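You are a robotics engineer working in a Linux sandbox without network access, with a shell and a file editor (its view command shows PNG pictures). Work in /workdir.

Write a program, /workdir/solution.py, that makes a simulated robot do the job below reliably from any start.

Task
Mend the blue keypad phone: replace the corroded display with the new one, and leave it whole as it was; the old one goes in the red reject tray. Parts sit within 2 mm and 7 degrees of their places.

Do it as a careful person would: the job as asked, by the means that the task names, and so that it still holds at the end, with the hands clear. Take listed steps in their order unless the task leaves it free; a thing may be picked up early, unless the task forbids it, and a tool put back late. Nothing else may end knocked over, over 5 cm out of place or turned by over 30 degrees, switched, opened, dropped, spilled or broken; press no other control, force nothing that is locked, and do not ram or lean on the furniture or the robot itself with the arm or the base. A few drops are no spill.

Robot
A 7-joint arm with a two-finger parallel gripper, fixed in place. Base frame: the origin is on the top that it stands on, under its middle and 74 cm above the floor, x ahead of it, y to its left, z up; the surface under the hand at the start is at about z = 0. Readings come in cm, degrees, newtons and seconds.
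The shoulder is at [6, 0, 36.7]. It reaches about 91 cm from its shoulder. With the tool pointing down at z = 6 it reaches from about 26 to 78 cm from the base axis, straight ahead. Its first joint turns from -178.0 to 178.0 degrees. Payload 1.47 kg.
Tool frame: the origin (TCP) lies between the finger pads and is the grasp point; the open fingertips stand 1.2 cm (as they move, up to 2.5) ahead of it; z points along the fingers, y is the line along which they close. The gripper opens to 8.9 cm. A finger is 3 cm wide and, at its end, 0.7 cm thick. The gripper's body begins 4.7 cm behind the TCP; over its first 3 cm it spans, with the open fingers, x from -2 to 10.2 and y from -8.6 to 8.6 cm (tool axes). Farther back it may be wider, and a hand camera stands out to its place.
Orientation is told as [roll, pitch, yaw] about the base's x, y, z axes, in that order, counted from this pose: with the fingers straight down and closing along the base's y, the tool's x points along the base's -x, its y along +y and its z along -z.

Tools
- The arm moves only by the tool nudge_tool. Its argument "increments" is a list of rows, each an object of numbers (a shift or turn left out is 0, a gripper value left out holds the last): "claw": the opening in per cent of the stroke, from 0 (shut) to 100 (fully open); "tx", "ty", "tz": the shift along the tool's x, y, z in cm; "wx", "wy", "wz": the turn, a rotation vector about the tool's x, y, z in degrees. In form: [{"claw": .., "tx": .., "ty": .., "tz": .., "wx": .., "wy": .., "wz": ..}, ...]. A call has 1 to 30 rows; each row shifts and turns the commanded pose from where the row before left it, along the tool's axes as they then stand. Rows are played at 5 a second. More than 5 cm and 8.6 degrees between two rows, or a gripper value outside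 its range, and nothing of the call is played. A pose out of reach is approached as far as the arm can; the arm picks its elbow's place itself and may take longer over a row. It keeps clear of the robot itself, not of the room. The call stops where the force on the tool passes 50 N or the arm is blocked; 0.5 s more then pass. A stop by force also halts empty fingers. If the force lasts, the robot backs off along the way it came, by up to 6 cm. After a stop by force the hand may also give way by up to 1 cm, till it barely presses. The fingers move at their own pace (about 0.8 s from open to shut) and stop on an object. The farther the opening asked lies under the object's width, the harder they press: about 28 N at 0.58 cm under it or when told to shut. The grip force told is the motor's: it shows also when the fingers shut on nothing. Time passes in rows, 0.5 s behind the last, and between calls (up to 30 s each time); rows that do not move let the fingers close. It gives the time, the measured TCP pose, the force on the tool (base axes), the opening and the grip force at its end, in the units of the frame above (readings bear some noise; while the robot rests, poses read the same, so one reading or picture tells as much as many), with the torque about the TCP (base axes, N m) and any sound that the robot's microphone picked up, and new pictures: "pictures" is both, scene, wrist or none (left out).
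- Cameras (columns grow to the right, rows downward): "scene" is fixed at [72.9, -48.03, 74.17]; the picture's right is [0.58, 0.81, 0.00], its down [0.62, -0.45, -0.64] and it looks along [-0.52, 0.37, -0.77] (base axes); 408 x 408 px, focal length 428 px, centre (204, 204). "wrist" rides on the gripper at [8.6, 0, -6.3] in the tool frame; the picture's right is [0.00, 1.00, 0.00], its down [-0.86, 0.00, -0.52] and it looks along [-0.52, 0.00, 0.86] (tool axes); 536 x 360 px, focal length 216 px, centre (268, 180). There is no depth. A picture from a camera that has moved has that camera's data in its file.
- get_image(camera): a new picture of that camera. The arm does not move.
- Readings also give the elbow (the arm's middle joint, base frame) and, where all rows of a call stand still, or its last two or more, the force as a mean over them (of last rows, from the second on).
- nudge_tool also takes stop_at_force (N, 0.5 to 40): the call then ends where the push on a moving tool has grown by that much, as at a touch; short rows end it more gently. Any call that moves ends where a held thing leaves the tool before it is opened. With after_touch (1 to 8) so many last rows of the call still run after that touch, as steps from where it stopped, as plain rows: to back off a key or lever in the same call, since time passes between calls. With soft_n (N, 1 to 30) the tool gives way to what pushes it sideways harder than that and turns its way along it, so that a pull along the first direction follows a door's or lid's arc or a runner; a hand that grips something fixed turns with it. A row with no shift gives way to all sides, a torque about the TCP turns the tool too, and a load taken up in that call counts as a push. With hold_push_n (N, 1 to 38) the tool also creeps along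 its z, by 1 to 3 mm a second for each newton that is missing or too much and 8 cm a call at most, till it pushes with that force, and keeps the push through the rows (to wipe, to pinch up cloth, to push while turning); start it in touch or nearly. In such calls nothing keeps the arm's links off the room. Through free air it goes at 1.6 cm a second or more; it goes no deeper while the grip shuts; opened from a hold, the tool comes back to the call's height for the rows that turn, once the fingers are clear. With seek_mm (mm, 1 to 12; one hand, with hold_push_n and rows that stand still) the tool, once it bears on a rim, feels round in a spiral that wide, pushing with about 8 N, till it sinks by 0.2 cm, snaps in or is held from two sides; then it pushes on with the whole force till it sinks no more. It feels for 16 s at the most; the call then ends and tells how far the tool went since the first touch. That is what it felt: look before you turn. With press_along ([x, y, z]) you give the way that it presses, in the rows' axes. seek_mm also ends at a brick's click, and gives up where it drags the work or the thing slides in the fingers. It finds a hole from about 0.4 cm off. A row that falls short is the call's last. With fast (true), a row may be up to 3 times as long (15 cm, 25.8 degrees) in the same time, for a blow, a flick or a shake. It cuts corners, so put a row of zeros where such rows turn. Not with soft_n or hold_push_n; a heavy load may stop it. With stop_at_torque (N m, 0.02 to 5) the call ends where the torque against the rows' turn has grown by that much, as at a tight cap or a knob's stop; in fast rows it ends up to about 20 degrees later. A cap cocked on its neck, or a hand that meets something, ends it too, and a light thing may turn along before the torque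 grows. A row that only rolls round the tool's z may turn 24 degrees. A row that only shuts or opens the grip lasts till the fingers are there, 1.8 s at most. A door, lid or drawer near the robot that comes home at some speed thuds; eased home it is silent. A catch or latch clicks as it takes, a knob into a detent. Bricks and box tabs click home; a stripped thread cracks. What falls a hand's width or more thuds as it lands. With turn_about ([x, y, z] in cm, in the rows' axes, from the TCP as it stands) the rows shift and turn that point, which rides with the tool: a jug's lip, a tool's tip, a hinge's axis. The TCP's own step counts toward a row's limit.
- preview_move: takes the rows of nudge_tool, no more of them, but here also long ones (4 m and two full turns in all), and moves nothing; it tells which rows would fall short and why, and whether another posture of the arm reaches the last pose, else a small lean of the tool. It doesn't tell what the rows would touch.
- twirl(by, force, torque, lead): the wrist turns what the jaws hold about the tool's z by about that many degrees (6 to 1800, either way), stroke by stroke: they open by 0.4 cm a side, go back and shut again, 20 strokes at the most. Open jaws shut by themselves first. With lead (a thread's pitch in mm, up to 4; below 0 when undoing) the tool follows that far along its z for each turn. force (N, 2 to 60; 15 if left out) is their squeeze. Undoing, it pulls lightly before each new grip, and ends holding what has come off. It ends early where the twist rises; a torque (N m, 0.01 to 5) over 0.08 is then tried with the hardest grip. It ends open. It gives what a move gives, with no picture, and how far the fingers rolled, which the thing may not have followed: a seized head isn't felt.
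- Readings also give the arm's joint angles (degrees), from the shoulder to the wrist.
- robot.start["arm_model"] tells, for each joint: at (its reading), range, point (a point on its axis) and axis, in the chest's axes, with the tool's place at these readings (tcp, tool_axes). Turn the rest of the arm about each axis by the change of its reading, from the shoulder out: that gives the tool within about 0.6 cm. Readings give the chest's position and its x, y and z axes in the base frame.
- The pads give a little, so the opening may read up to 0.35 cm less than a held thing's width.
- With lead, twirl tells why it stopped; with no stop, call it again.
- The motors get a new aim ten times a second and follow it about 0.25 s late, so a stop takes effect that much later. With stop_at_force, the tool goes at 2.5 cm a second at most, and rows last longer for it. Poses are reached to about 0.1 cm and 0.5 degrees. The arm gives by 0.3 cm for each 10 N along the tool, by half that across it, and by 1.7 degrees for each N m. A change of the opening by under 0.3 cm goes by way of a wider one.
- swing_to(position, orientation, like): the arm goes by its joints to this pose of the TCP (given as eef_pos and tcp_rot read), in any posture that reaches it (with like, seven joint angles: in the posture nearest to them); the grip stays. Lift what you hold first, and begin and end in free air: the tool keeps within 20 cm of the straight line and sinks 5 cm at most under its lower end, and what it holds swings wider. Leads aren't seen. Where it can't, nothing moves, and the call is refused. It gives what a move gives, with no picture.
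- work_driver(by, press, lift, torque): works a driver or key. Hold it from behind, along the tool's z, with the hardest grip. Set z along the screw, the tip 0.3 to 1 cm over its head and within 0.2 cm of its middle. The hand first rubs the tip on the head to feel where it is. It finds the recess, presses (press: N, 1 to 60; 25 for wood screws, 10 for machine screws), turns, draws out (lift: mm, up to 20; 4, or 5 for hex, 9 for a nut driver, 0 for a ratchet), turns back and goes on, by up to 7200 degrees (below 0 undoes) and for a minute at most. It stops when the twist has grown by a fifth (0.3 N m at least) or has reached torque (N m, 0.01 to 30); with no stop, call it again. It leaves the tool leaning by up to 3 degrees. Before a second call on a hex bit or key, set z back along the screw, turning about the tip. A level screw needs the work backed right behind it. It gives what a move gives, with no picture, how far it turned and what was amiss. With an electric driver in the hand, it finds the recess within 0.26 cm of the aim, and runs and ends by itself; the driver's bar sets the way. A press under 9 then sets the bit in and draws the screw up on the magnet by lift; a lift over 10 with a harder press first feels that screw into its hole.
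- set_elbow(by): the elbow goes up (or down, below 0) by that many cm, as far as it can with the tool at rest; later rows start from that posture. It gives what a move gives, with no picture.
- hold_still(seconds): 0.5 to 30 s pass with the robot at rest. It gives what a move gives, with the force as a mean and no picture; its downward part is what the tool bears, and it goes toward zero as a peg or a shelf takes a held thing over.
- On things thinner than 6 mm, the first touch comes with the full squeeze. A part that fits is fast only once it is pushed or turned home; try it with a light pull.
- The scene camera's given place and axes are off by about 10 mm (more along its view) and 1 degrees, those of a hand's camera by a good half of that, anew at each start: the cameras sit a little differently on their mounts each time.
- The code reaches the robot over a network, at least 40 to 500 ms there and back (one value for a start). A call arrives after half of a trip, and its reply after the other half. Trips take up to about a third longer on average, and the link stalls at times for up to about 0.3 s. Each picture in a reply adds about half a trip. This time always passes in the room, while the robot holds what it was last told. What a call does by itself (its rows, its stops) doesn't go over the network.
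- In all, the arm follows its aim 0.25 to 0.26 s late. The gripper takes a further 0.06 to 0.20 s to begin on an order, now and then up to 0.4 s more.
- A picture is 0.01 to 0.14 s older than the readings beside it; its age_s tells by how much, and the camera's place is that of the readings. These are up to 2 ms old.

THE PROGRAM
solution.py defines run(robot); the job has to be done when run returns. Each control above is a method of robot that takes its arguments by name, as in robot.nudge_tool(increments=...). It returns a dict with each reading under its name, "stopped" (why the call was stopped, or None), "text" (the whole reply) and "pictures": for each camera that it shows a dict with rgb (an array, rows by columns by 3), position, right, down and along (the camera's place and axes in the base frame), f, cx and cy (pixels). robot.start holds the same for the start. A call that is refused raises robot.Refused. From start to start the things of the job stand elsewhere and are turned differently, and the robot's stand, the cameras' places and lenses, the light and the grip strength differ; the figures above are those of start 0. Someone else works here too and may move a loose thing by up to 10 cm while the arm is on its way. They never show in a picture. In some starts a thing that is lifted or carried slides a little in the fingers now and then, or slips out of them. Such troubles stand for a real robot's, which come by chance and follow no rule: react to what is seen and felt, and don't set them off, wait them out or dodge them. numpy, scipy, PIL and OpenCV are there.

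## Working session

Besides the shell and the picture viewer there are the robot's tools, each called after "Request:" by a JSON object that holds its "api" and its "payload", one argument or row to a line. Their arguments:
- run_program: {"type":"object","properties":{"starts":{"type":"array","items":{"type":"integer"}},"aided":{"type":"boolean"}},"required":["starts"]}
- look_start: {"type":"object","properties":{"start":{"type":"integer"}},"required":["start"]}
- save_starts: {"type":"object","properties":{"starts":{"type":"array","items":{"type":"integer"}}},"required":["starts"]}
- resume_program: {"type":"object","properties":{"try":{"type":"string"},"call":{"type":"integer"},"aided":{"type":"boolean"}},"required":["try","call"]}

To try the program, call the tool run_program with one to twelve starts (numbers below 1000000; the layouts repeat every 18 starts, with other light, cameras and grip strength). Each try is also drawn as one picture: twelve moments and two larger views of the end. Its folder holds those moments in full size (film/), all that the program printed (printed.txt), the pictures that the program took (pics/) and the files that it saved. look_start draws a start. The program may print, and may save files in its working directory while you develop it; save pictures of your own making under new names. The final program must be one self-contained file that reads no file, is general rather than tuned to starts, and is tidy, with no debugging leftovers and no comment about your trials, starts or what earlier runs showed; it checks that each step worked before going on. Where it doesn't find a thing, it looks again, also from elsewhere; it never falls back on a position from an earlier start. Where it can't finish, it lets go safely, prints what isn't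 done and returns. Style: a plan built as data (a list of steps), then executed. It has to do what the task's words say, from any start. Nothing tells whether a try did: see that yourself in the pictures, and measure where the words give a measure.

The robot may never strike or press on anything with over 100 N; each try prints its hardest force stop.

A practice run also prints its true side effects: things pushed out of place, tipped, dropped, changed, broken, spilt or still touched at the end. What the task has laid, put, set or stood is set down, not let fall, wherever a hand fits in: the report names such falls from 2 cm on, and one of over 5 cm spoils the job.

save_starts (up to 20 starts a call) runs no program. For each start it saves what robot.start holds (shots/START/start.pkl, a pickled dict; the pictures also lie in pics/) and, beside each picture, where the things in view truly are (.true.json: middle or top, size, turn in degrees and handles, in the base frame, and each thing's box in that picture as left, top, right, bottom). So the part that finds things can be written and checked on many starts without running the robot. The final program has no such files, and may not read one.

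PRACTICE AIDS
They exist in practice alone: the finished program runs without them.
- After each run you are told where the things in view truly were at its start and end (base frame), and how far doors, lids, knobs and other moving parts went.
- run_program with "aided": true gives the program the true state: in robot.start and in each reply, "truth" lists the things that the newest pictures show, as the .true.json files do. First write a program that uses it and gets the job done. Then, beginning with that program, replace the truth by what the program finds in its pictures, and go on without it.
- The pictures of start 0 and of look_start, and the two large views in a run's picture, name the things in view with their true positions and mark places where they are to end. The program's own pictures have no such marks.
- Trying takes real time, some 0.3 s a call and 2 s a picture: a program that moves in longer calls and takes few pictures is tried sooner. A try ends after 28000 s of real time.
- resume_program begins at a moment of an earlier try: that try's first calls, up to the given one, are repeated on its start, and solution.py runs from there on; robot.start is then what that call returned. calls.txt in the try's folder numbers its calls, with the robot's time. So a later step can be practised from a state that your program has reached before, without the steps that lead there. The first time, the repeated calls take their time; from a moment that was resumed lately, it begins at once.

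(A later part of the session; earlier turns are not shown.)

```bash
cd /workdir && cat -n src/p3*
```

```text
     1	
     2	
     3	# ---------------------------------------------------------------- the hand, its reach and its room
     4	
     5	STROKE = 8.9
     6	SHOULDER = np.array([6.0, 0.0, 36.7])
     7	DOWN = pose(roll=180)
     8	SINK = np.array([0, 0, -1.0])
     9	HAND = [((-2.2, 2.2), (-4.8, 4.8), (-8, -4.7)), ((-3.2, 3.2), (-4.8, 4.8), (-14, -8)),      # palm
    10	        ((-5.2, -2), (-1.9, 1.9), (-13.2, -7.7)), ((-1, 1), (-5.9, 5.9), (-16.2, -14)),    # fittings
    11	        ((7, 10.6), (-1.6, 1.6), (-9.3, -5.5)), ((3, 8), (-0.7, 0.7), (-12.5, -7.7)),      # camera
    12	        ((-4.2, 4.2), (-1.8, 1.8), (-30, -12)), ((-1.8, 1.8), (-4.2, 4.2), (-30, -12))]    # wrist
    13	FINGER = [(1.5, 0.7, 0, 1.2), (1.5, 1.3, 1.2, 3.7), (1.2, 2.7, 3.7, 4.8), (1.2, 4.1, 4.8, 8.5)]
    14	PLATFORM = np.array([(-13.2, 13.2), (-12.2, 21.4), (6.5, 10)])
    15	PEDESTAL = [PLATFORM, ((-9, 9), (-9, 9), (0, 6.5)), ((0, 12), (-6, 6), (10, 45))]
    16	Boxes = namedtuple("Boxes", "centres axes halves")
    17	
    18	
    19	def fingertip(width):
    20	    """How far the fingertips stand ahead of the TCP at this opening."""
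    21	    return np.interp(width, [0, 2.67, 4.01, 4.87, 5.81, 7.1, STROKE], [2.43, 2.5, 2.42, 2.33, 2.15, 1.85, 1.22])
    22	
    23	
    24	def fingers(width):
    25	    tip, gap = fingertip(width), width / 2
    26	    return [((-half, half), span(side * gap, side * (gap + thickness)), (tip - back, tip - front))
    27	            for side in (-1, 1) for half, thickness, front, back in FINGER]
    28	
    29	
    30	def corners(extent):
    31	    return np.array(list(itertools.product(*extent)), float)
    32	
    33	
    34	def boxes(frames, extents, margin=0.0):
    35	    """The boxes that these extents make in each of the frames."""
    36	    frames, extents = np.reshape(frames, (-1, 4, 4)), np.asarray(extents, float)
    37	    return Boxes(place(frames, extents.mean(axis=2)).reshape(-1, 3),
    38	                 frames[:, :3, :3].repeat(len(extents), axis=0),
    39	                 np.tile(np.ptp(extents, axis=2) / 2 + margin, (len(frames), 1)))
    40	
    41	
    42	def collides(frames, extents, obstacles, margin=0.0):
    43	    """For each frame, whether a box that rides on it meets an obstacle (separating axis test)."""
    44	    riders = boxes(frames, extents, margin)
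    45	    sizes = [np.einsum("kij,kj->ki", np.abs(group.axes), group.halves) for group in (riders, obstacles)]
    46	    gaps = obstacles.centres - riders.centres[:, None]
    47	    i, j = np.nonzero((np.abs(gaps) < sizes[0][:, None] + sizes[1]).all(axis=2))
    48	    own, other = riders.axes[i].swapaxes(1, 2), obstacles.axes[j].swapaxes(1, 2)
    49	    axes = np.concatenate([own, other, np.cross(own[:, :, None], other[:, None]).reshape(-1, 9, 3)], axis=1)
    50	    depth = (np.abs(axes @ riders.axes[i]) @ riders.halves[i][..., None]
    51	             + np.abs(axes @ obstacles.axes[j]) @ obstacles.halves[j][..., None]
    52	             - np.abs(axes @ gaps[i, j][..., None]))
    53	    hit = np.zeros(len(riders.centres), bool)
    54	    hit[i[(depth > -1e-9).all(axis=(1, 2))]] = True
    55	    return hit.reshape(-1, len(extents)).any(axis=1)
    56	
    57	
    58	def in_reach(frames):
    59	    """Whether the arm can fold enough for each tool pose, without its elbow sticking far out behind."""
    60	    upper_arm, forearm, hand, wrist_offset = 29.8, 35.1, 24.7, 7.6
    61	    axis = frames[:, :3, 2]
    62	    wrist = frames[:, :3, 3] - hand * axis - SHOULDER
    63	    aside = wrist - axis * (wrist * axis).sum(axis=1, keepdims=True)
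    64	    wrist -= wrist_offset * aside / np.linalg.norm(aside, axis=1, keepdims=True)
    65	    gap = np.linalg.norm(wrist, axis=1)
    66	    bend = np.arccos(np.clip((upper_arm ** 2 + gap ** 2 - forearm ** 2) / (2 * upper_arm * gap), -1, 1))
    67	    overhang = -upper_arm * np.cos(np.arcsin(wrist[:, 2] / gap) + bend)
    68	    return (gap > 14.1) & (gap < 61) & (overhang < 12) & (np.abs(polar(frames)[:, 5]) < 168)
    69	
    70	
    71	# ---------------------------------------------------------------- ways for the hand
    72	
    73	def polar(frames):
    74	    """Bearing, radius and height about the first joint, two leans, and the camera's turn from outward."""
    75	    x, y = frames[..., 0, 3] - SHOULDER[0], frames[..., 1, 3] - SHOULDER[1]
    76	    bearing = np.degrees(np.arctan2(y, x))[..., None]
    77	    turns = Rotation.from_matrix((twist(bearing * [0, 0, 0, 0, 0, -1]) @ frames @ DOWN)[..., :3, :3])
    78	    return np.concatenate([bearing, np.stack([np.hypot(x, y), frames[..., 2, 3]], axis=-1),
    79	                           turns.as_euler("XYZ", degrees=True)], axis=-1)
    80	
    81	
    82	def from_polar(stations):
    83	    swing = Rotation.from_rotvec(stations[..., :1] * [0, 0, 1], degrees=True)
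    84	    points = swing.apply(stations[..., [1, 0, 2]] * [1, 0, 1]) + SHOULDER * [1, 1, 0]
    85	    turns = swing * Rotation.from_euler("XYZ", stations[..., 3:], degrees=True)
    86	    return twist(np.concatenate([points, turns.as_rotvec(degrees=True)], axis=-1)) @ DOWN
    87	
    88	
    89	def effort(first, second):
    90	    """Length of the way between polar stations, with four degrees counting as a centimetre."""
    91	    change = second - first
    92	    arc = np.radians(change[..., 0]) * np.maximum(first[..., 1], second[..., 1])
    93	    turn = np.linalg.norm(change[..., 3:] + change[..., :1] * [0, 0, 1], axis=-1)
    94	    return np.maximum(np.hypot(arc, np.hypot(change[..., 1], change[..., 2])), turn / 4)
    95	
    96	
    97	def steps(first, second):
    98	    """Closely spaced stations that lead from the first one to the second."""
    99	    return np.linspace(first, second, int(1.25 * effort(first, second)) + 2)[1:]
   100	
   101	
   102	def legs(stations):
   103	    return [from_polar(steps(*ends)) for ends in zip(stations, stations[1:]) if effort(*ends) > 0.01]
   104	
   105	
   106	def plain_routes(first, last, rise):
   107	    """Routes between two stations: the direct one first, then higher and farther from the base."""
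   108	    routes = {}
   109	    for lift, radius in itertools.product((-50, 0, rise / 2, rise), (0, 20, 23, 27, 33)):
   110	        level = max(first[2], last[2]) + lift
   111	        out, back = (np.r_[end[0], max(end[1], radius), max(end[2], level), end[3:]] for end in (first, last))
   112	        for turn in ([], [np.r_[out[:3], back[3:]]], [np.r_[back[:3], out[3:]]]):
   113	            stations = np.array([first, out, *turn, back, last])
   114	            routes[stations.tobytes()] = stations
   115	    return sorted(routes.values(), key=lambda route: effort(route[:-1], route[1:]).sum() + 3 * route[:, 2].max())
   116	
   117	
   118	def winding_route(first, last, rise, is_free):
   119	    """A route through a narrow place, or None: trees grow at random from both ends until they meet."""
   120	    low = np.minimum(first, last) - [20, 6, 0, 12, 12, 120]
   121	    high = np.maximum(first, last) + [20, 8, rise, 12, 12, 120]
   122	    trees, stride = ([[first]], [[last]]), [10, 2, 1 + rise / 4, 8, 8, 30]
   123	
   124	    def grow(tree, aim):
   125	        branch = tree[np.argmin(effort(np.array([branch[-1] for branch in tree]), aim))]
   126	        stations = steps(branch[-1], aim)
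   127	        count = np.argmin([*is_free(stations), False])
   128	        if count:
   129	            tree.append([*branch, stations[count - 1]])
   130	        return count > 0, count == len(stations)
   131	
   132	    for turn in range(500):
   133	        own, other = trees if turn % 2 else trees[::-1]
   134	        scatter = RANDOM.normal(size=(12, 6)) * stride * RANDOM.choice((1, 1, 5))
   135	        aims = np.clip(own[RANDOM.integers(len(own))][-1] + scatter, low, high)
   136	        if grow(own, aims[np.argmax(is_free(aims))])[0] and grow(other, own[-1][-1])[1]:
   137	            route, rest = [first], trees[0][-1][1:] + trees[1][-1][-2::-1]
   138	            while rest:
   139	                skip = max(i for i, stop in enumerate(rest) if i == 0 or is_free(steps(route[-1], stop)).all())
   140	                route, rest = route + [rest[skip]], rest[skip + 1:]
   141	            return route
   142	    return None
   143	
   144	
   145	def line(start, goal, step):
   146	    """Evenly spaced poses on the straight line from start to goal."""
   147	    change = offset(start, goal)
   148	    count = int(max(np.linalg.norm(change[:3]) / step, np.linalg.norm(change[3:]) / 4)) + 1
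   149	    return start @ twist(np.outer(np.arange(1, count + 1) / count, change))
   150	
   151	
   152	def thinned(start, frames, step, turn):
   153	    """As few of the frames as keep every step and turn within these limits."""
   154	    kept = [start]
   155	    for frame, following in zip(frames, frames[1:]):
   156	        change = offset(kept[-1], following)
   157	        if np.linalg.norm(change[:3]) > step or np.linalg.norm(change[3:]) > turn:
   158	            kept.append(frame)
   159	    return kept[1:] + [frames[-1]]
   160	
   161	
   162	# ---------------------------------------------------------------- the robot
   163	
   164	class Arm:
   165	    """The robot's controls in terms of poses, with its latest readings."""
   166	
   167	    def __init__(self, robot):
   168	        self.robot = robot
   169	        self.wrist, self.scene = Camera(), Camera()
   170	        self.latches = 0
   171	        self.read(robot.start)
   172	
   173	    def listen(self, reply):
   174	        """Keep count of the latches: one that takes snaps, one that lets go pops."""
   175	        self.latches += sum(row.count("snap") - row.count("pop")
   176	                            for row in reply["text"].splitlines() if row.startswith("heard"))
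   177	        return reply
   178	
   179	    def read(self, reply):
   180	        turn = Rotation.from_euler("xyz", reply["tcp_rot"], degrees=True).as_rotvec(degrees=True)
   181	        self.pose = twist(np.r_[reply["eef_pos"], turn]) @ pose(pitch=180)
   182	        self.width, self.joints, self.elbow_height = reply["width"], np.array(reply["joint angles"]), reply["elbow"][2]
   183	        self.listen(reply)
   184	
   185	    def rows(self, frames):
   186	        return [dict(zip(("tx", "ty", "tz", "wx", "wy", "wz"), map(float, offset(before, after))))
   187	                for before, after in zip([self.pose, *frames], frames)]
   188	
   189	    def play(self, rows, **options):
   190	        """Play rows; tells whether they were stopped."""
   191	        for first in range(0, len(rows), 30):
   192	            reply = self.robot.nudge_tool(increments=rows[first:first + 30], **options)
   193	            self.read(reply)
   194	            if reply["stopped"]:
   195	                if "left the tool" in reply["stopped"]:
   196	                    raise Slip("the part slipped out of the fingers")
   197	                return True
   198	        return False
   199	
   200	    def follow(self, frames):
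   201	        if self.play(self.rows(frames)) or distance(self.pose, frames[-1]) > 0.8:
   202	            raise Trouble("the hand did not get where it was sent")
   203	
   204	    def move(self, goal, step=1.0):
   205	        self.follow(line(self.pose, goal, step))
   206	
   207	    def drive(self, way, step):
   208	        """Follow the legs of a route, with a short rest at each corner so that it is not cut, and the elbow high."""
   209	        frames = [self.pose]
   210	        for leg in way:
   211	            frames += thinned(frames[-1], leg, step, 7.7) + [leg[-1]]
   212	        for first in range(1, len(frames) - 1, 7):
   213	            self.follow(frames[first:-1][:7])
   214	            if self.elbow_height < 52:
   215	                self.lift_elbow()
   216	
   217	    def can_drive(self, way):
   218	        for coarseness in (1, 1.5, 2.5, 4):
   219	            frames = [self.pose]
   220	            for leg in way:
   221	                frames += thinned(frames[-1], leg, 4 * coarseness, 15 * coarseness)
   222	            if len(frames) <= 30:
   223	                return "would fall short" not in self.listen(self.robot.preview_move(increments=self.rows(frames)))
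   224	        return False
   225	
   226	    def feel(self, goal, direction, beyond, force=2.5):
   227	        """Go to a pose and a little beyond, slowly at the end, until a touch; tells whether one came."""
   228	        near, far = (pose(*(length * np.asarray(direction))) @ goal for length in (-0.5, beyond))
   229	        if (near[:3, 3] - self.pose[:3, 3]) @ direction > 0:
   230	            frames = [*line(self.pose, near, 0.45), *line(near, far, 0.1)]
   231	        else:
   232	            frames = line(self.pose, far, 0.1)
   233	        return self.play(self.rows(frames), stop_at_force=force)
   234	
   235	    def reach_in(self, goal):
   236	        """Go along the tool's axis to just the depth of a goal; tells whether a touch came first."""
   237	        touched = self.feel(goal, goal[:3, 2], -0.1)
   238	        for _ in range(4):
   239	            gap = -float(offset(goal, self.pose)[2])
   240	            if touched or not 0.03 < abs(gap) < 0.5:
   241	                break
   242	            touched = self.play([{"tz": gap / 2}] * 2, stop_at_force=2.5)
   243	        return touched
   244	
   245	    def shift(self, vector):
   246	        """The row for a shift that is given in the base frame."""
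   247	        return dict(zip(("tx", "ty", "tz"), map(float, vector @ self.pose[:3, :3])))
   248	
   249	    def sink(self, depth, force=2.5):
   250	        """Go straight down in steps so small that the hand keeps its line; tells whether it touched."""
   251	        return self.play([self.shift(0.1 * SINK)] * round(depth / 0.1), stop_at_force=force)
   252	
   253	    def line_up(self, goal, held):
   254	        """Dip to a goal for the held part from just above, until the part is right on it."""
   255	        self.move(raised(goal @ inverse(held), 0.3))
   256	        touched = self.sink(0.3)
   257	        for _ in range(6):
   258	            miss = goal[:3, 3] - (self.pose @ held)[:3, 3]
   259	            if touched or np.hypot(*miss[:2]) < 0.035:
   260	                return
   261	            touched = self.play([self.shift(miss * [0.6, 0.6, 1] - 0.3 * SINK)] + [self.shift(0.1 * SINK)] * 3,
   262	                                stop_at_force=2.5)
   263	
   264	    def is_wound(self):
   265	        """Whether elbow or wrist have wandered far out of the arm's upright plane."""
   266	        return np.abs(self.joints[[2, 4]]).max() > 40
   267	
   268	    def lift_elbow(self):
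   269	        """Bring them nearer to it, with the tool at rest."""
   270	        if self.is_wound():
   271	            self.read(self.robot.set_elbow(by=15))
   272	
   273	    def straighten(self, goal):
   274	        """Swing them back into it, with the tool ending at a goal; tells whether the arm could."""
   275	        bearing, *_, turn = polar(goal)
   276	        angles = Rotation.from_matrix((goal @ pose(pitch=180))[:3, :3]).as_euler("xyz", degrees=True)
   277	        with contextlib.suppress(self.robot.Refused):
   278	            self.read(self.robot.swing_to(position=goal[:3, 3].tolist(), orientation=angles.tolist(),
   279	                                          like=[float(bearing), 0, 0, 160, 0, 20, -float(turn)]))
   280	        return distance(self.pose, goal) < 1 and not self.is_wound()
   281	
   282	    def set_opening(self, width, push=0.0):
   283	        """Open or shut the fingers, after a push of that length along them."""
   284	        self.play([{"tz": push}] * (push > 0) + [{"claw": float(np.clip(100 * width / STROKE, 0, 100))}] * 2)
   285	
   286	    def picture(self, name, leeway=0.0):
   287	        reply = self.listen(self.robot.get_image(camera=name))
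   288	        return View(reply["pictures"][name], getattr(self, name), leeway)
   289	
   290	    def mask(self, view):
   291	        """Leave the fingers and the robot's own platform out of a view of the wrist camera."""
   292	        view.hide(corners(PLATFORM + [-0.8, 0.8]), 2)
   293	        for extent in fingers(self.width):
   294	            view.hide(place(self.pose, corners(extent)), 4)
   295	        return view
   296	
   297	    def look(self, leeway=0.0):
   298	        return self.mask(self.picture("wrist", leeway))
```

```bash
cd /workdir && cat -n src/p4*
```

```text
     1	
     2	
     3	# ---------------------------------------------------------------- the things and how to hold them
     4	
     5	# A grip closes on "width" with the fingertips "tip" above the part's underside, at (x, y) in its frame.
     6	# It closes across the part, or "endwise".  The hand may "lean" about the line of closing, or stand "skew" so that
     7	# the part turns as the fingers close.  With "feel" the fingertips first touch down on what is below.
     8	Grip = namedtuple("Grip", "width tip x y endwise lean skew feel cost", defaults=(0.0, 0.0, False, 0, 0, False, 0.0))
     9	# A grasp adds the tool's pose in the part's frame, the part's pose in the tool's once held, and the opening.
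    10	Grasp = namedtuple("Grasp", "grip frame held opening")
    11	
    12	
    13	def long_grips(width, tips):
    14	    return [Grip(width, tip, x, cost=abs(x) + rank) for rank, tip in enumerate(tips)
    15	            for x in (0, -1.2, 1.2, -2.5, 2.5, -4, 4)]
    16	
    17	
    18	BOARD_GRIPS = (long_grips(4.5, (-0.35, -0.15))
    19	               + [Grip(2.6, tip, -1.0, -0.6, feel=True, cost=cost) for tip, cost in ((0.12, 2.5), (0.22, 4))]
    20	               + [Grip(4.5, 0.05, lean=lean, feel=True, cost=5) for lean in (-20, 20)])
    21	DISPLAY_GRIPS = [Grip(width, tip, x, 0, endwise, lean, skew, False,
    22	                      endwise + abs(x) + 2 * rank + abs(skew) / 4 + (1 + abs(lean) / 15 if lean else 0))
    23	                 for width, endwise in ((3.8, False), (4.4, True))
    24	                 for lean in (0, *range(-50, -5, 5), *range(10, 55, 5))
    25	                 for rank, tip in enumerate((-0.45, 0.08) if lean else (0.15, 0.3))
    26	                 for x in (0, -0.8, 0.8, -1.5, 1.5) for skew in (0, -8, 8)]
    27	
    28	
    29	def grasps(grips):
    30	    """Grasps for each grip, from either end and with a wide or narrow opening, sorted by width and opening."""
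    31	    groups = {}
    32	    for grip, side, play in itertools.product(grips, (0, 180), (1.0, 0.5)):
    33	        anchor = 1.5 * np.clip(grip.lean / 45, -1, 1)
    34	        height = grip.tip + (1.5 - abs(anchor)) * np.sin(np.radians(abs(grip.lean)))
    35	        spot = pose(yaw=90 * grip.endwise) @ pose(grip.x, grip.y, height, yaw=side)
    36	        hand = pose(pitch=grip.lean) @ DOWN @ pose(x=-anchor, z=-fingertip(grip.width))
    37	        grasp = Grasp(grip._replace(cost=grip.cost + 2 * (1 - play)), spot @ pose(yaw=grip.skew) @ hand,
    38	                      inverse(spot @ hand), grip.width + play + abs(grip.skew) / 30)
    39	        groups.setdefault((grip.width, grasp.opening), []).append(grasp)
    40	    return groups
    41	
    42	
    43	def fits_phone(grip):
    44	    """Whether a part held this way can be put into the phone."""
    45	    return not (grip.endwise or grip.lean or grip.skew or grip.feel) and abs(grip.x) < 0.3 * grip.width
    46	
    47	
    48	class Seat:
    49	    """A part's place in the phone, and how the hand camera saw it there from the tool pose that took it out.
    50	
    51	    The part may latch there, or lie inside a rib of that height, on which the fingertips come to rest.
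    52	    """
    53	
    54	    def __init__(self, frame, latches=False, rib=-np.inf):
    55	        self.frame, self.latches, self.rib = frame, latches, rib
    56	        self.seen = self.tool = None
    57	
    58	
    59	class Thing:
    60	    """Something on the bench: its look, its latest pose, the heights at which it may lie flat, and its seat."""
    61	
    62	    def __init__(self, name, shape, margin=0.05, grips=(), seat=None, levels=()):
    63	        self.name, self.shape, self.margin = name, shape, margin
    64	        self.grasps, self.seat = grasps(grips), seat
    65	        self.levels = np.array([0, *levels, *([seat.frame[2, 3]] if seat else [])])
    66	        self.frame = None
    67	        self.sure = self.seated = False
    68	        self.failed_tools, self.dead_ends = [], []
    69	
    70	    def resting(self, frame):
    71	        """The level pose that a measured one stands for, if the thing lies flat on something known; else None."""
    72	        height = self.levels[np.argmin(np.abs(self.levels - frame[2, 3]))]
    73	        return levelled(frame, height) if abs(height - frame[2, 3]) < 0.25 and tilt(frame) < 12 else None
    74	
    75	    def lies_flat(self):
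    76	        return self.resting(self.frame) is not None
    77	
    78	    def may_slide(self):
    79	        return self.frame[2, 3] == 0 or not self.lies_flat()
    80	
    81	    def solids(self):
    82	        return self.frame @ self.shape.frame, self.shape.solids
    83	
    84	    def corners(self):
    85	        frame, extents = self.solids()
    86	        return place(frame, np.concatenate([corners(extent) for extent in extents]))
    87	
    88	
    89	Load = namedtuple("Load", "part grasp held")
    90	TRAY_FLOOR, STAND_TOP, BATTERY_TOP = 0.4, 1.27, 2.0
    91	WALL = (-200, 200), (31, 60), (0, 100)  # in the frame of the phone's fixture, which is screwed to the bench
    92	BACK = pose(z=-3.5)
    93	CELL = 0.5
    94	CRUISE = 2.9
    95	
    96	
    97	class Bench:
    98	    """Where everything is, and where there is room."""
    99	
   100	    def __init__(self):
   101	        window = Seat(pose(-3, 0, 2.0), rib=0.15)
   102	        self.phone = Thing("phone", PHONE)
   103	        self.cover = Thing("battery cover", COVER, 0.05, long_grips(5.6, (0.1, 0.4)), Seat(pose(z=3.3), True))
   104	        self.housing = Thing("inner housing", HOUSING, 0.05, long_grips(5.4, (0.4, 0.8)), Seat(pose(z=1.9), True))
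   105	        self.board = Thing("circuit board", BOARD, 0.05, BOARD_GRIPS, Seat(pose(z=2.5)), [BATTERY_TOP])
   106	        self.old_display = Thing("corroded display", OLD_DISPLAY, 0.05, DISPLAY_GRIPS, window, [TRAY_FLOOR])
   107	        self.new_display = Thing("new display", NEW_DISPLAY, 0.05, DISPLAY_GRIPS, window, [STAND_TOP])
   108	        self.stand = Thing("display stand", STAND, 0.1)
   109	        self.tray = Thing("reject tray", TRAY, 0.3)
   110	        self.leaflet = Thing("leaflet", LEAFLET, 1.0)
   111	        self.things = list(vars(self).values())
   112	        marks = np.arange(-REACH, REACH, CELL)
   113	        self.cells = np.dstack([*np.meshgrid(marks, marks), np.zeros((len(marks),) * 2)])
   114	        self.table = np.zeros(self.cells.shape[:2], bool)
   115	
   116	    def others(self, thing):
   117	        return [other for other in self.things if other is not thing and other.frame is not None]
   118	
   119	    def obstacles(self, skip=None, floor=0.0, margin=0.0):
   120	        groups = [boxes(np.eye(4), PEDESTAL, max(margin, 0.3)),
   121	                  boxes(np.eye(4), [((-200, 200), (-200, 200), (-10, floor))])]
   122	        groups += [] if self.phone.frame is None else [boxes(self.phone.frame, [WALL])]
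   123	        groups += [boxes(*thing.solids(), max(margin, thing.margin)) for thing in self.others(skip)]
   124	        return Boxes(*map(np.concatenate, zip(*groups)))
   125	
   126	    def has_room(self, tools, part, *widths):
   127	        """For each tool pose, whether the hand can be there with its fingers at these openings."""
   128	        hand = HAND + [extent for width in widths for extent in fingers(width)]
   129	        return in_reach(tools) & ~collides(tools, hand, self.obstacles(part))
   130	
   131	    def passable(self, tools, width, load):
   132	        """For each tool pose, whether hand and load pass well clear of everything, and above all loose things."""
   133	        obstacles = self.obstacles(load and load.part, CRUISE, 0.35)
   134	        blocked = collides(tools, HAND + fingers(width), obstacles)
   135	        if load:
   136	            blocked |= collides(tools @ load.held, load.part.shape.solids, obstacles)
   137	        return in_reach(tools) & ~blocked
   138	
   139	    def free_grasps(self, part, frame):
   140	        """The grasps for which the hand has room on its way in to a part in this pose, each with its cost."""
   141	        for (width, opening), group in part.grasps.items():
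   142	            tools = frame @ np.array([grasp.frame for grasp in group])
   143	            free = np.flatnonzero(self.has_room(tools, part, width, opening))
   144	            for back in (3.5, 2.2, 1.0):
   145	                free = free[self.has_room(tools[free] @ pose(z=-back), part, opening)] if len(free) else free
   146	            if len(free):
   147	                bulk = HAND + [extent for extent in fingers(opening) if extent[2][1] < 0]
   148	                tight = sum(1.0 * collides(tools[free], bulk, self.obstacles(part), gap) for gap in (0.3, 0.6, 1.0))
   149	                costs = tight + np.abs(polar(tools[free])[:, 5]) / 60
   150	                for failed in part.failed_tools:
   151	                    costs += 2 * ((tools[free, :3, :3] * failed[:3, :3]).sum(axis=(1, 2)) > 2.8)
   152	                yield from ((group[index].grip.cost + cost, group[index]) for index, cost in zip(free, costs))
   153	
   154	    def ways(self, start, goal, width, load=None):
   155	        """Free ways from start to goal, low ones first.  A hand that starts in a tight spot may work out of it."""
   156	        first, last = polar(start), polar(goal)
   157	
   158	        def is_free(stations):
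   159	            free = self.passable(from_polar(stations), width, load)
   160	            return free | ((effort(first, stations) < 3) & (np.cumsum(free) == 0) & tight_start & free.any())
   161	
   162	        tight_start, tight_goal = ~self.passable(np.array([start, goal]), width, load)
   163	        for rise in () if tight_goal else (1.0, 4.0, 12.0) if load else (12.0,):
   164	            plain = (route for route in plain_routes(first, last, rise)
   165	                     if is_free(np.concatenate([steps(*ends) for ends in zip(route, route[1:])])).all())
   166	            yield from map(legs, itertools.islice(plain, 0, 7, 3))
   167	            route = winding_route(first, last, rise, is_free)
   168	            if route:
   169	                yield legs(route)
   170	
   171	    def over(self, tool, load, way_in=SINK):
   172	        """The nearest pose back along the way in at which the load can be carried, or None."""
   173	        tools = twist(np.outer(np.arange(1.0, 5, 0.1), [*-way_in, 0, 0, 0])) @ tool
   174	        free = np.flatnonzero(self.passable(tools, load.grasp.grip.width, load))
   175	        return tools[free[1]] if len(free) > 1 else None
   176	
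   177	    def chart(self, view):
   178	        """Note where a view shows bare table top."""
   179	        pixels = view.project(self.cells.reshape(-1, 3)).reshape(*self.table.shape, 2)
   180	        steep = np.linalg.norm(self.cells - view.frame[:3, 3], axis=2) < 2.5 * view.frame[2, 3]
   181	        self.table |= steep & (sample(view.evidence("table", 1.0), pixels) > 0.3)
   182	
   183	    def gaps(self, part, points, taken=()):
   184	        """How far each of these rows of points is from the table's edge and from things other than the part."""
   185	        free = cv2.morphologyEx(self.table.astype(np.uint8), cv2.MORPH_CLOSE, np.ones((3, 3)))
   186	        for outline in [thing.corners() for thing in self.others(part)] + list(taken):
   187	            cv2.fillConvexPoly(free, cv2.convexHull(np.round((outline[:, :2] + REACH) / CELL).astype(np.int32)), 0)
   188	        return sample(CELL * cv2.distanceTransform(free, cv2.DIST_L2, 5), (points[..., :2] + REACH) / CELL + 0.5)
   189	
   190	    def room(self, part, frames, taken=()):
   191	        """The least gap around the part if it lay in each of these poses."""
   192	        return self.gaps(part, place(frames, part.shape.edges[::2]), taken).min(axis=1)
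   193	
   194	    def parking(self, part, taken=()):
   195	        """Free places on the table for a part, the best first: near, roomy and in line with the phone."""
   196	        if part is self.housing:  # the board travels over the gap between them, and must not wedge in it
   197	            taken = [*taken, place(self.phone.frame, corners((PLATE.x, np.add(PLATE.y, (-2, 2)), PLATE.z)))]
   198	        marks = np.arange(-42, 42, 1.5)
   199	        spots = np.array(list(itertools.product(marks, marks, [0], [0], [0], (0, -35, 35, -70, 70, 90, 180))))
   200	        frames = self.phone.frame @ twist(spots)
   201	        room = self.room(part, frames, taken)
   202	        detour = np.linalg.norm(frames[:, :2, 3] - part.frame[:2, 3], axis=1) + np.hypot(*spots[:, :2].T)
   203	        bearing, radius = polar(frames @ DOWN).T[:2]
   204	        swing, wanted = np.abs(bearing - polar(self.phone.frame @ DOWN)[0]), 1.7 + np.ptp(part.shape.edges[:, 0]) / 7
   205	        cost = (detour / 2 + 5 * np.maximum(0, wanted - room) + np.abs(spots[:, 5]) / 5
   206	                + np.maximum(0, 26 - radius) + np.maximum(0, swing - 35) / 3)
   207	        for dead_end in part.dead_ends:
   208	            cost += 15 * (np.linalg.norm(frames[:, :2, 3] - dead_end[:2, 3], axis=1) < 8)
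   209	        usable = np.flatnonzero((room > 1.5) & (radius > 22))
   210	        return frames[usable[np.argsort(cost[usable])][:1500]]
   211	
   212	    def slides(self, part):
   213	        """Ways for a part to slide, best first, each as its frame turned to face that way and the shifts."""
   214	        core, slides = part.shape.solids[:1] + [(0.7, -0.7), (0.7, -0.7), (0, 0)], []
   215	        sides = (90, 180, 270) if part is self.board else (0, 90, 180, 270)  # the board's speaker lies loose in it
   216	        for side, length in itertools.product(sides, (3.5, 6)):
   217	            facing = part.frame @ pose(yaw=side)
   218	            shifts = twist(np.outer(np.linspace(0, length, 10), [*levelled(facing)[:3, 0], 0, 0, 0]))
   219	            end = shifts[-1] @ part.frame
   220	            stays_up = self.gaps(part, end[None, None, :3, 3]).min() > 1 or distance(end, self.phone.frame) < 11
   221	            if stays_up and not collides(raised(shifts[3:] @ part.frame, 0.6), core, self.obstacles(part)).any():
   222	                openness = np.minimum(self.gaps(part, place(end[None], part.shape.edges)), 3).mean()
   223	                grippable = any(self.free_grasps(part, levelled(end))) or any(self.free_grasps(part, end))
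   224	                slides.append((openness + 3 * grippable + min(polar(end)[1], 26) / 3, facing, shifts))
   225	        return [slide[1:] for slide in sorted(slides, key=lambda slide: -slide[0])]
   226	
   227	    def shoves(self, part):
   228	        """Strokes of the shut fingers, as tool poses, that have room and make a part slide."""
   229	        for facing, shifts in self.slides(part):
   230	            rear, flank, _ = np.abs(place(inverse(facing) @ part.frame, part.shape.edges)).max(axis=0)
   231	            for aside, depth, (turn, gap) in itertools.product((0, -0.4, 0.4, -0.8, 0.8), (0.6, 0.1),
   232	                                                               ((90, 1.4), (-90, 1.4), (0, 2), (180, 2))):
   233	                spot = facing @ pose(-rear, aside * flank)
   234	                start = levelled(spot, max(spot[2, 3] - depth, 0.15) + fingertip(0)) @ pose(-gap, yaw=turn) @ DOWN
   235	                if self.has_room(start[None], None, 0)[0] and self.has_room(shifts @ start, part, 0).all():
   236	                    yield shifts @ start
   237	
   238	
   239	# ---------------------------------------------------------------- where parts are to go
   240	
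   241	class Target:
   242	    """A place for a part: the poses that will do, and a test whether the part is there."""
   243	    base = None
   244	    exact = False
   245	
   246	    def __init__(self, bench, part):
   247	        self.bench, self.part = bench, part
   248	
   249	    def approaches(self, goals, load):
   250	        """Goals at which the hand has room, no two alike, each with the tool pose to carry the load to."""
   251	        bench, grasp = self.bench, load.grasp
   252	        tools = raised(goals @ inverse(grasp.held), 0.1 if self.exact else 0.6)
   253	        goals = goals[bench.has_room(tools, self.part, grasp.grip.width, grasp.opening)
   254	                      & bench.has_room(tools @ BACK, self.part, grasp.opening)
   255	                      & (self.exact | (np.abs(polar(tools)[:, 5]) < 120))]
   256	        while len(goals):
   257	            goal = goals[0]
   258	            over = bench.over(goal @ inverse(load.held), load)
   259	            if over is not None:
   260	                yield goal, over
   261	            apart = np.linalg.norm(goals[:, :3, 3] - goal[:3, 3], axis=1)
   262	            goals = goals[(apart > 0.9) | (goals[:, :3, 0] @ goal[:3, 0] < 0.9)]
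   263	
   264	
   265	class OnTable(Target):
   266	    def goals(self):
   267	        """Places with a straight way back to the phone first.  The cover leaves the nearest one to the housing."""
   268	        bench, taken = self.bench, []
   269	        if self.part is bench.cover and bench.housing.seated:
   270	            taken = [place(spot, HOUSING.edges) for spot in bench.parking(bench.housing)[:1]]
   271	        goals = bench.parking(self.part, taken)
   272	        if self.part.seat.tool is None or not len(goals):
   273	            return goals
   274	        return goals[np.argsort(~self.lead_home(goals), kind="stable")]
   275	
   276	    def lead_home(self, goals):
   277	        """For each goal, whether the part can be held there as it is in its seat, and be brought straight over that."""
   278	        bench, part, seat = self.bench, self.part, self.part.seat
   279	        load, width = Load(part, None, inverse(seat.tool) @ seat.seen), np.ptp(part.shape.edges[:, 1]) + 1
   280	        tools = goals @ inverse(load.held)
   281	        there, home = polar(raised(tools, seat.seen[2, 3] + 2)), polar(raised(seat.tool, 2))
   282	        easy = bench.has_room(tools, part, width) & (np.abs(there[:, 5]) < max(60, abs(home[5]) + 10))
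   283	        for share in np.linspace(0, 0.9, 10):
   284	            if easy.any():
   285	                easy[easy] = bench.passable(from_polar(there[easy] * (1 - share) + home * share), width, load)
   286	        return easy
   287	
   288	    def reached(self):
   289	        frame = self.part.frame
   290	        return frame[2, 3] < 0.25 and tilt(frame) < 3 and self.bench.room(self.part, frame[None])[0] > 1.0
   291	
   292	
   293	class Aside(OnTable):
   294	    """A short way off from where the part lies now."""
   295	
   296	    def __init__(self, bench, part):
   297	        super().__init__(bench, part)
   298	        self.origin = part.frame[:3, 3]
   299	
   300	    def goals(self):
   301	        goals = super().goals()
   302	        apart = np.linalg.norm(goals[:, :3, 3] - self.origin, axis=1)
   303	        return goals[(apart > 1) & (apart < 10)]
   304	
   305	
   306	class OnBattery(Target):
   307	    """The thin board rests on the battery, where the fingers can get below its edges again."""
   308	    REST = pose(1.8, 0, BATTERY_TOP)
   309	
   310	    def __init__(self, bench, part):
   311	        super().__init__(bench, part)
   312	        self.base = bench.housing
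   313	
   314	    def goals(self):
   315	        return np.array([self.base.frame @ self.REST @ pose(yaw=yaw) for yaw in (0, 180)])
   316	
   317	    def reached(self):
   318	        x, y, z = offset(self.base.frame @ self.REST, self.part.frame)[:3]
   319	        return abs(x) < 1.5 and abs(y) < 1.0 and abs(z) < 0.3 and tilt(self.part.frame) < 3
   320	
   321	
   322	class InTray(Target):
   323	    def __init__(self, bench, part):
   324	        super().__init__(bench, part)
   325	        self.base = bench.tray
   326	
   327	    def inside(self, frames, margin):
   328	        outline = place(inverse(self.base.frame) @ frames, self.part.shape.edges)
   329	        return (np.abs(outline) < [5.7 - margin, 4.2 - margin, 1.6]).all(axis=(-2, -1))
   330	
   331	    def goals(self):
   332	        """Poses near the tray's middle first.  Tipped onto one end, the part can go where the hand must lean."""
   333	        spots = np.array(list(itertools.product(np.arange(-3, 3.1, 0.75), np.arange(-1.5, 1.6, 0.75), [0],
   334	                                                [0], [0], range(0, 360, 30))))
   335	        tips = np.array([0, -10, 10, -20, 20, -30, 30])
   336	        rests = np.array([pose(z=TRAY_FLOOR + 2.2 * np.sin(np.radians(abs(tip))), pitch=tip) for tip in tips])
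   337	        level = self.base.frame @ twist(spots)
   338	        turn = np.degrees(np.arccos(np.clip(level[:, :3, 0] @ self.part.frame[:3, 0], -1, 1)))
   339	        cost = (np.hypot(*spots[:, :2].T) + turn / 60)[:, None] + np.abs(tips) / 8
   340	        usable = self.inside(level, 0.7)
   341	        return (level[usable, None] @ rests).reshape(-1, 4, 4)[np.argsort(cost[usable].ravel())]
   342	
   343	    def reached(self):
   344	        return self.inside(self.part.frame, -0.3) and self.part.frame[2, 3] > TRAY_FLOOR / 2
   345	
   346	
   347	class InPhone(Target):
   348	    exact = True
   349	
   350	    def goals(self):
   351	        return (self.bench.phone.frame @ self.part.seat.frame)[None]
   352	
   353	    def miss(self, frame):
   354	        """By how much a pose is off the seat: sideways and upward at the worst point, and upward on average."""
   355	        edges = self.part.shape.edges
   356	        shift = place(inverse(self.part.seat.seen) @ frame, edges) - edges
   357	        return np.linalg.norm(shift[:, :2], axis=1).max(), shift[:, 2].max(), shift[:, 2].mean()
   358	
   359	    def reached(self):
   360	        return self.part.seated
```

```bash
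cd /workdir && cat -n src/p5* | sed -n 1,300p
```

```text
     1	
     2	
     3	# ---------------------------------------------------------------- the job
     4	
     5	PLAIN, SEEN, MADE_OUT, GLIMPSED = 0.68, 0.62, 0.5, 0.4
     6	# How far a thing may be from where it is believed to be: three shifts and three turns.
     7	FLAT = (0.5, 0.5, 0.01, 0.1, 0.1, 3)
     8	LEVEL = (0.8, 0.8, 0.05, 0.3, 0.3, 6)
     9	BETWEEN = (0.2, 0.1, 0.01, 0.1, 0.1, 1)
    10	SLID = (0.6, 0.1, 0.4, 1.5, 8, 1.5)
    11	NEARBY = (0.3, 0.3, 0.15, 1.5, 1.5, 2.5)
    12	ANYHOW = (0.6, 0.6, 0.6, 8, 8, 6)
    13	# Spots about the aim at which a part is offered to its seat, one after the other.
    14	AROUND = [(0, 0), (0, 0), (0.07, 0), (-0.07, 0), (0, 0.06), (0, -0.06), (0, 0),
    15	          (0.13, 0), (-0.13, 0), (0.06, 0.06), (-0.06, -0.06), (0.06, -0.06), (-0.06, 0.06)]
    16	
    17	
    18	class Mender:
    19	    """Finds, takes and puts the parts, and checks each time that it has worked."""
    20	
    21	    def __init__(self, robot):
    22	        self.arm, self.bench = Arm(robot), Bench()
    23	        self.first_pose = self.arm.pose
    24	        self.first_view = self.overview = self.arm.mask(View(robot.start["pictures"]["wrist"], self.arm.wrist))
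    25	        self.scene_view = View(robot.start["pictures"]["scene"], self.arm.scene)
    26	        self.load = None
    27	
    28	    # ---- getting about
    29	
    30	    def way_to(self, goal, width, onward=()):
    31	        """A free route to a pose that the arm can follow, together with the legs onward from it, or None."""
    32	        ways = self.bench.ways(self.arm.pose, goal, width, self.load)
    33	        return next((way for way in itertools.islice(ways, 4) if self.arm.can_drive([*way, *onward])), None)
    34	
    35	    def drive(self, way):
    36	        self.arm.drive(way, 2.5 if self.load else 4.4)
    37	        self.check_load()
    38	
    39	    def travel(self, goal):
    40	        """Go to a pose by a free route; tells whether there was one."""
    41	        way = self.way_to(goal, self.arm.width)
    42	        if way is not None:
    43	            self.drive(way)
    44	        return way is not None
    45	
    46	    def regroup(self, bearing):
    47	        """Take the empty hand up into free air, at this bearing if it can get there, and straighten the arm."""
    48	        self.arm.lift_elbow()
    49	        now = polar(self.arm.pose)
    50	        for station in ([bearing, 31, 32, 0, 0, 0], [now[0], 31, 32, 0, 0, now[5]], now + [0, 3, 16, 0, 0, 0]):
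    51	            if self.travel(from_polar(np.array(station))):
    52	                return self.arm.straighten(self.arm.pose)
    53	
    54	    def unwind(self):
    55	        if self.arm.is_wound() and not self.load:
    56	            self.regroup(polar(self.arm.pose)[0])
    57	
    58	    def check_load(self):
    59	        if self.load and self.arm.width < self.load.grasp.grip.width - 0.4:
    60	            raise Slip("the part is no longer between the fingers")
    61	
    62	    # ---- looking
    63	
    64	    def look(self):
    65	        view = self.arm.look(0.35)
    66	        if self.bench.leaflet.frame is not None:
    67	            view.hide(self.bench.leaflet.corners(), 2)
    68	        if self.load:
    69	            view.hide(place(self.arm.pose @ self.load.held, self.load.part.shape.edges), 6)
    70	        return view
    71	
    72	    def look_at(self, point, height, apart_from=None):
    73	        """A view of a point from the nearest pose that shows it and its surroundings, or None."""
    74	        height, marks = 7 if self.load else height, np.arange(-12, 12.1, 2)
    75	        spots = np.array(list(itertools.product(point[0] + marks, point[1] + marks, [height],
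    76	                                                [0], [0], range(0, 360, 30))))
    77	        tools = twist(spots) @ DOWN
    78	        eyes = tools @ inverse(self.first_pose) @ self.first_view.frame
    79	        around = point + np.array([(x, y, 0) for x in (-4, 0, 4) for y in (-4, 0, 4)])
    80	        pixels = self.first_view.project(around, eye=eyes)
    81	        hidden = 1 - self.first_view.shows(pixels.reshape(-1, 2)).reshape(len(tools), -1).mean(axis=1)
    82	        cost = (np.linalg.norm(eyes[:, :3, 3] - point, axis=1) + 20 * hidden + np.abs(polar(tools)[:, 5]) / 30
    83	                + np.linalg.norm(pixels[:, 4] - self.first_view.centre, axis=1) / 40
    84	                + 2 * np.maximum(0, 24 - polar(tools)[:, 1]))
    85	        usable = self.bench.passable(tools, STROKE, self.load) & (hidden < 0.5)
    86	        if apart_from is not None:
    87	            usable &= np.linalg.norm(eyes[:, :3, 3] - apart_from.frame[:3, 3], axis=1) > 8
    88	        rays = twist(np.c_[np.linspace(point, eyes[usable, :3, 3], 12)[3:].reshape(-1, 3),
    89	                           np.zeros((9 * usable.sum(), 3))])
    90	        usable[usable] = ~collides(rays, [((-1, 1),) * 3], self.bench.obstacles()).reshape(9, -1)[1:].any(axis=0)
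    91	        self.unwind()
    92	        for tool in tools[usable][np.argsort(cost[usable])][:40:5]:
    93	            if self.travel(tool):
    94	                if not self.load:
    95	                    self.arm.set_opening(STROKE)
    96	                view = self.look()
    97	                self.bench.chart(view)
    98	                return view
    99	        return None
   100	
   101	    def confirm(self, thing, view):
   102	        """Whether a view shows a thing about where it is believed to be; corrects its pose if so."""
   103	        spread = FLAT if thing.seated else NEARBY if thing.seat else LEVEL
   104	        frame, score = track(thing.shape, thing.frame, [view], spread)
   105	        thing.sure = score > SEEN
   106	        if thing.sure:
   107	            self.note(thing, frame, [view])
   108	        return thing.sure
   109	
   110	    def note(self, thing, frame, views):
   111	        """Take a measured pose as the thing's own, made exact in height where it lies flat."""
   112	        bench, flat = self.bench, thing.resting(frame)
   113	        if flat is not None:
   114	            frame = levelled(polish(thing.shape, flat, views, flat, np.array(FLAT)), flat[2, 3])
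   115	        if thing.frame is not None and distance(thing.frame, frame) > 0.8:
   116	            thing.failed_tools.clear()
   117	        thing.frame, thing.sure = frame, True
   118	        if thing is bench.new_display and frame[2, 3] == STAND_TOP:
   119	            bench.stand.frame = levelled(frame)
   120	
   121	    def close_up(self, part, expected):
   122	        """Pose of a part between the fingers.  Its expected height and tilt stand unless it has plainly slid."""
   123	        view = self.arm.picture("wrist", 1.0)
   124	        frame, score = track(part.shape, expected, [view], BETWEEN)
   125	        if not part.seated:
   126	            slid, slid_score = track(part.shape, frame, [view], SLID)
   127	            blur = 0.17, 2, 1.5 if part.seat.latches else 2.5
   128	            if slid_score > score + 0.025 and np.abs(offset(expected, slid)[2:5] / blur).max() > 1:
   129	                frame, score = slid, slid_score
   130	        if score < MADE_OUT:
   131	            raise Trouble(f"the {part.name} cannot be made out between the fingers")
   132	        return frame
   133	
   134	    def candidates(self, thing, view, heights, spread, count):
   135	        """Poses of a thing that a view suggests, best first.  Neither the tray nor a look-alike is taken for it."""
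   136	        tray = self.bench.tray
   137	        if view is None:
   138	            return []
   139	        if thing is not tray and thing.shape.clue == tray.shape.clue:
   140	            view.hide(tray.corners(), 2)
   141	        found = search(thing.shape, view, heights, spread, count)
   142	        found += [] if thing.frame is None else [track(thing.shape, thing.frame, [view], spread)]
   143	        if thing.shape in LOOK_ALIKE:
   144	            found = [fit for fit in found if fit[1] > quality(LOOK_ALIKE[thing.shape], fit[0], [view])]
   145	        return sorted(found, key=lambda fit: -fit[1])
   146	
   147	    def likely_spots(self, thing, heights):
   148	        """Points to look at for a thing, and from how high: its last place, hints from afar, then all around."""
   149	        if thing.frame is not None:
   150	            yield thing.frame[:3, 3], 10
   151	        afar = self.arm.picture("scene")
   152	        if self.bench.leaflet.frame is not None:
   153	            afar.hide(self.bench.leaflet.corners(), 2)
   154	        for view in (afar, self.overview):
   155	            for frame, score in search(thing.shape, view, heights, LEVEL, 2)[:1]:
   156	                if score > GLIMPSED:
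   157	                    yield frame[:3, 3], 10
   158	        for spot in ((0, 0), (17, 3), (-20, 0), (0, -12), (-20, -12), (17, -12), (20, 14), (-35, 0), (30, 0)):
   159	            yield place(self.bench.phone.frame, np.array([[*spot, 0]]))[0], 18
   160	
   161	    def pin_down(self, thing, found, views, spread):
   162	        """Whether close views bear out one of the found poses.  Notes it if so; a flat one wins a near tie."""
   163	        frame, score = best_fit(track(thing.shape, frame, views, spread) for frame, _ in found)
   164	        if score <= SEEN:
   165	            return False
   166	        for share in (1, 1, 0.5):
   167	            frame, score = track(thing.shape, frame, views, np.multiply(spread, share))
   168	        flat, flat_score = best_fit(track(thing.shape, levelled(frame, level), views, LEVEL) for level in thing.levels)
   169	        self.note(thing, flat if flat_score > score - 0.05 else frame, views)
   170	        return True
   171	
   172	    def find(self, thing):
   173	        """Search for a thing until two close views agree on its pose."""
   174	        heights, spread = ((0, 0.6, 1.3, 2.0, 2.7, 3.5), ANYHOW) if thing.seat else ((0,), LEVEL)
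   175	        for point, height in self.likely_spots(thing, heights):
   176	            for _ in range(3):
   177	                first = self.look_at(point, height)
   178	                found = self.candidates(thing, first, heights, spread, 3)
   179	                if not found or found[0][1] < GLIMPSED:
   180	                    break
   181	                moved = np.linalg.norm(found[0][0][:2, 3] - point[:2])
   182	                point, was_close, height = found[0][0][:3, 3], height == 10 and moved < 4, 10
   183	                if was_close:
   184	                    second = self.look_at(point, height, first)
   185	                    found += self.candidates(thing, second, heights, spread, 2)
   186	                    if self.pin_down(thing, found, [first, second] if second else [first], spread):
   187	                        return
   188	                    break
   189	        raise Lost(f"the {thing.name} was not found")
   190	
   191	    # ---- the first look round
   192	
   193	    def rise_over(self, point):
   194	        """Go above a point, higher than anything on the bench, with the arm straight and the camera outward."""
   195	        arm, start, goal = self.arm, polar(self.arm.pose), polar(pose(*point) @ DOWN)
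   196	        over = np.r_[goal[0], max(goal[1], 31), 32, 0, 0, 0]
   197	        self.drive(legs([start, np.r_[start[0], max(start[1], 31), max(start[2], 32), start[3:]]]))
   198	        if not (arm.is_wound() and arm.straighten(from_polar(over))):
   199	            up = polar(arm.pose)
   200	            self.drive(legs([up, np.r_[over[:2], up[2:]], over]))
   201	
   202	    def scan_from(self, point):
   203	        """Look around from high above a point for the phone and the leaflet."""
   204	        bench, arm = self.bench, self.arm
   205	        self.rise_over(point)
   206	        overhead = arm.pose
   207	        for turn in (0, 70, -70):
   208	            arm.move(overhead @ pose(yaw=turn), 4)
   209	            view = arm.look()
   210	            for thing in (bench.phone, bench.leaflet):
   211	                found = search(thing.shape, view, [0], LEVEL, 4) if thing.frame is None else []
   212	                if found and found[0][1] > PLAIN:
   213	                    thing.frame = levelled(found[0][0])
   214	                    if thing is bench.phone:
   215	                        self.overview = view
   216	                        view.learn_table(thing.frame)
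   217	                        self.scene_view.learn_table(thing.frame)
   218	            if bench.phone.frame is not None and bench.leaflet.frame is not None:
   219	                return
   220	
   221	    def find_phone(self):
   222	        """Look for the phone where the first pictures hint at it, then in the middle of the scene."""
   223	        hints = [hint for view in (self.first_view, self.scene_view) for hint in search(PHONE, view, [0], LEVEL, 2)]
   224	        points = [frame[:3, 3] for frame, score in sorted(hints, key=lambda hint: -hint[1])[:1] if score > SEEN]
   225	        for point in points + [self.scene_view.lift(self.scene_view.centre[None], 0)[0]]:
   226	            self.scan_from(point)
   227	            if self.bench.phone.frame is not None:
   228	                return
   229	        raise Lost("the phone was not found")
   230	
   231	    def survey(self):
   232	        """Measure the phone closely, the camera's own error with it, and chart the free table around it."""
   233	        bench, views = self.bench, [self.overview]
   234	        self.unwind()
   235	        bearing, radius = polar(bench.phone.frame @ DOWN)[:2]
   236	        for aside, out, height, turn in ((0, 5, 19, 0), (-2, 2, 11, 90), (0, 2, 9, 0), (2, 2, 11, -90)):
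   237	            station = np.array([bearing + np.degrees(aside / radius), max(radius, 22) + out, height, 0, 0, turn])
   238	            if self.travel(from_polar(station)):
   239	                views.append(self.arm.look())
   240	        phone = calibrate(views, bench.phone.frame)
   241	        if len(views) < 3 or quality(PHONE, phone, views) < SEEN:
   242	            raise Trouble("the phone could not be measured")
   243	        bench.phone.frame = max((phone, phone @ pose(yaw=180)),
   244	                                key=lambda frame: quality(COVER, frame @ bench.cover.seat.frame, views[1:]))
   245	        for part in (bench.cover, bench.housing, bench.board, bench.old_display):
   246	            part.frame = bench.phone.frame @ part.seat.frame
   247	            part.sure = part.seated = True
   248	        if bench.leaflet.frame is not None:
   249	            bench.leaflet.frame = levelled(track(LEAFLET, bench.leaflet.frame, views, LEVEL)[0])
   250	        for view in views:
   251	            bench.chart(view)
   252	            if bench.leaflet.frame is not None:
   253	                view.hide(bench.leaflet.corners(), 2)
   254	
   255	    def locate(self, name):
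   256	        self.find(getattr(self.bench, name))
   257	
   258	    # ---- taking
   259	
   260	    def options(self, part, target):
   261	        """Grasps that might do, best first, each with the place to bring the part to: the target or a halfway stop."""
   262	        options, halfway, flat = [], self.resting_place(part), part.lies_flat()
   263	        for cost, grasp in self.bench.free_grasps(part, part.frame):
   264	            tool = self.bench.phone.frame @ part.seat.frame @ grasp.frame
   265	            if part.seated:
   266	                cost += 10 * (abs(polar(tool)[5]) > 110) + 20 * (not fits_phone(grasp.grip))
   267	            if not target.exact or (flat and fits_phone(grasp.grip) and tool[:3, 0] @ part.seat.tool[:3, 0] > 0):
   268	                options.append((cost, grasp, target))
   269	            if not isinstance(target, type(halfway)):
   270	                options.append((cost + 7, grasp, halfway))
   271	        return [option[1:] for option in sorted(options, key=lambda option: option[0])]
   272	
   273	    def choose(self, part, target):
   274	        """The best grasp and stop with which the part can be taken and brought on, and the way to it; or None."""
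   275	        bench, arm, goals, tries = self.bench, self.arm, {}, 0
   276	        for grasp, stop in self.options(part, target):
   277	            tool, load = part.frame @ grasp.frame, Load(part, grasp, grasp.held)
   278	            clear = bench.over(tool, load, tool[:3, 2])
   279	            if clear is None or not bench.passable((tool @ BACK)[None], grasp.opening, None)[0]:
   280	                continue
   281	            if stop not in goals:
   282	                goals[stop] = stop.goals()
   283	            places = list(itertools.islice(stop.approaches(goals[stop], load), 4))
   284	            if not places:
   285	                continue
   286	            if abs(arm.width - grasp.opening) > 0.3:
   287	                arm.set_opening(grasp.opening)
   288	            there_and_back = [tool[None], clear[None]]
   289	            way = self.way_to(tool @ BACK, grasp.opening, there_and_back)
   290	            for goal, over in places if way is not None else ():
   291	                carry = next(bench.ways(clear, over, grasp.grip.width, load), None)
   292	                if carry is not None and arm.can_drive([*way, clear[None], *carry, (goal @ inverse(grasp.held))[None]]):
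   293	                    return grasp, way, stop
   294	            tries += 1
   295	            if tries == 30:
   296	                break
   297	        return None
   298	
   299	    def take(self, part, grasp, way):
   300	        """Go to the part, look at it once more, grip it and lift it."""
```

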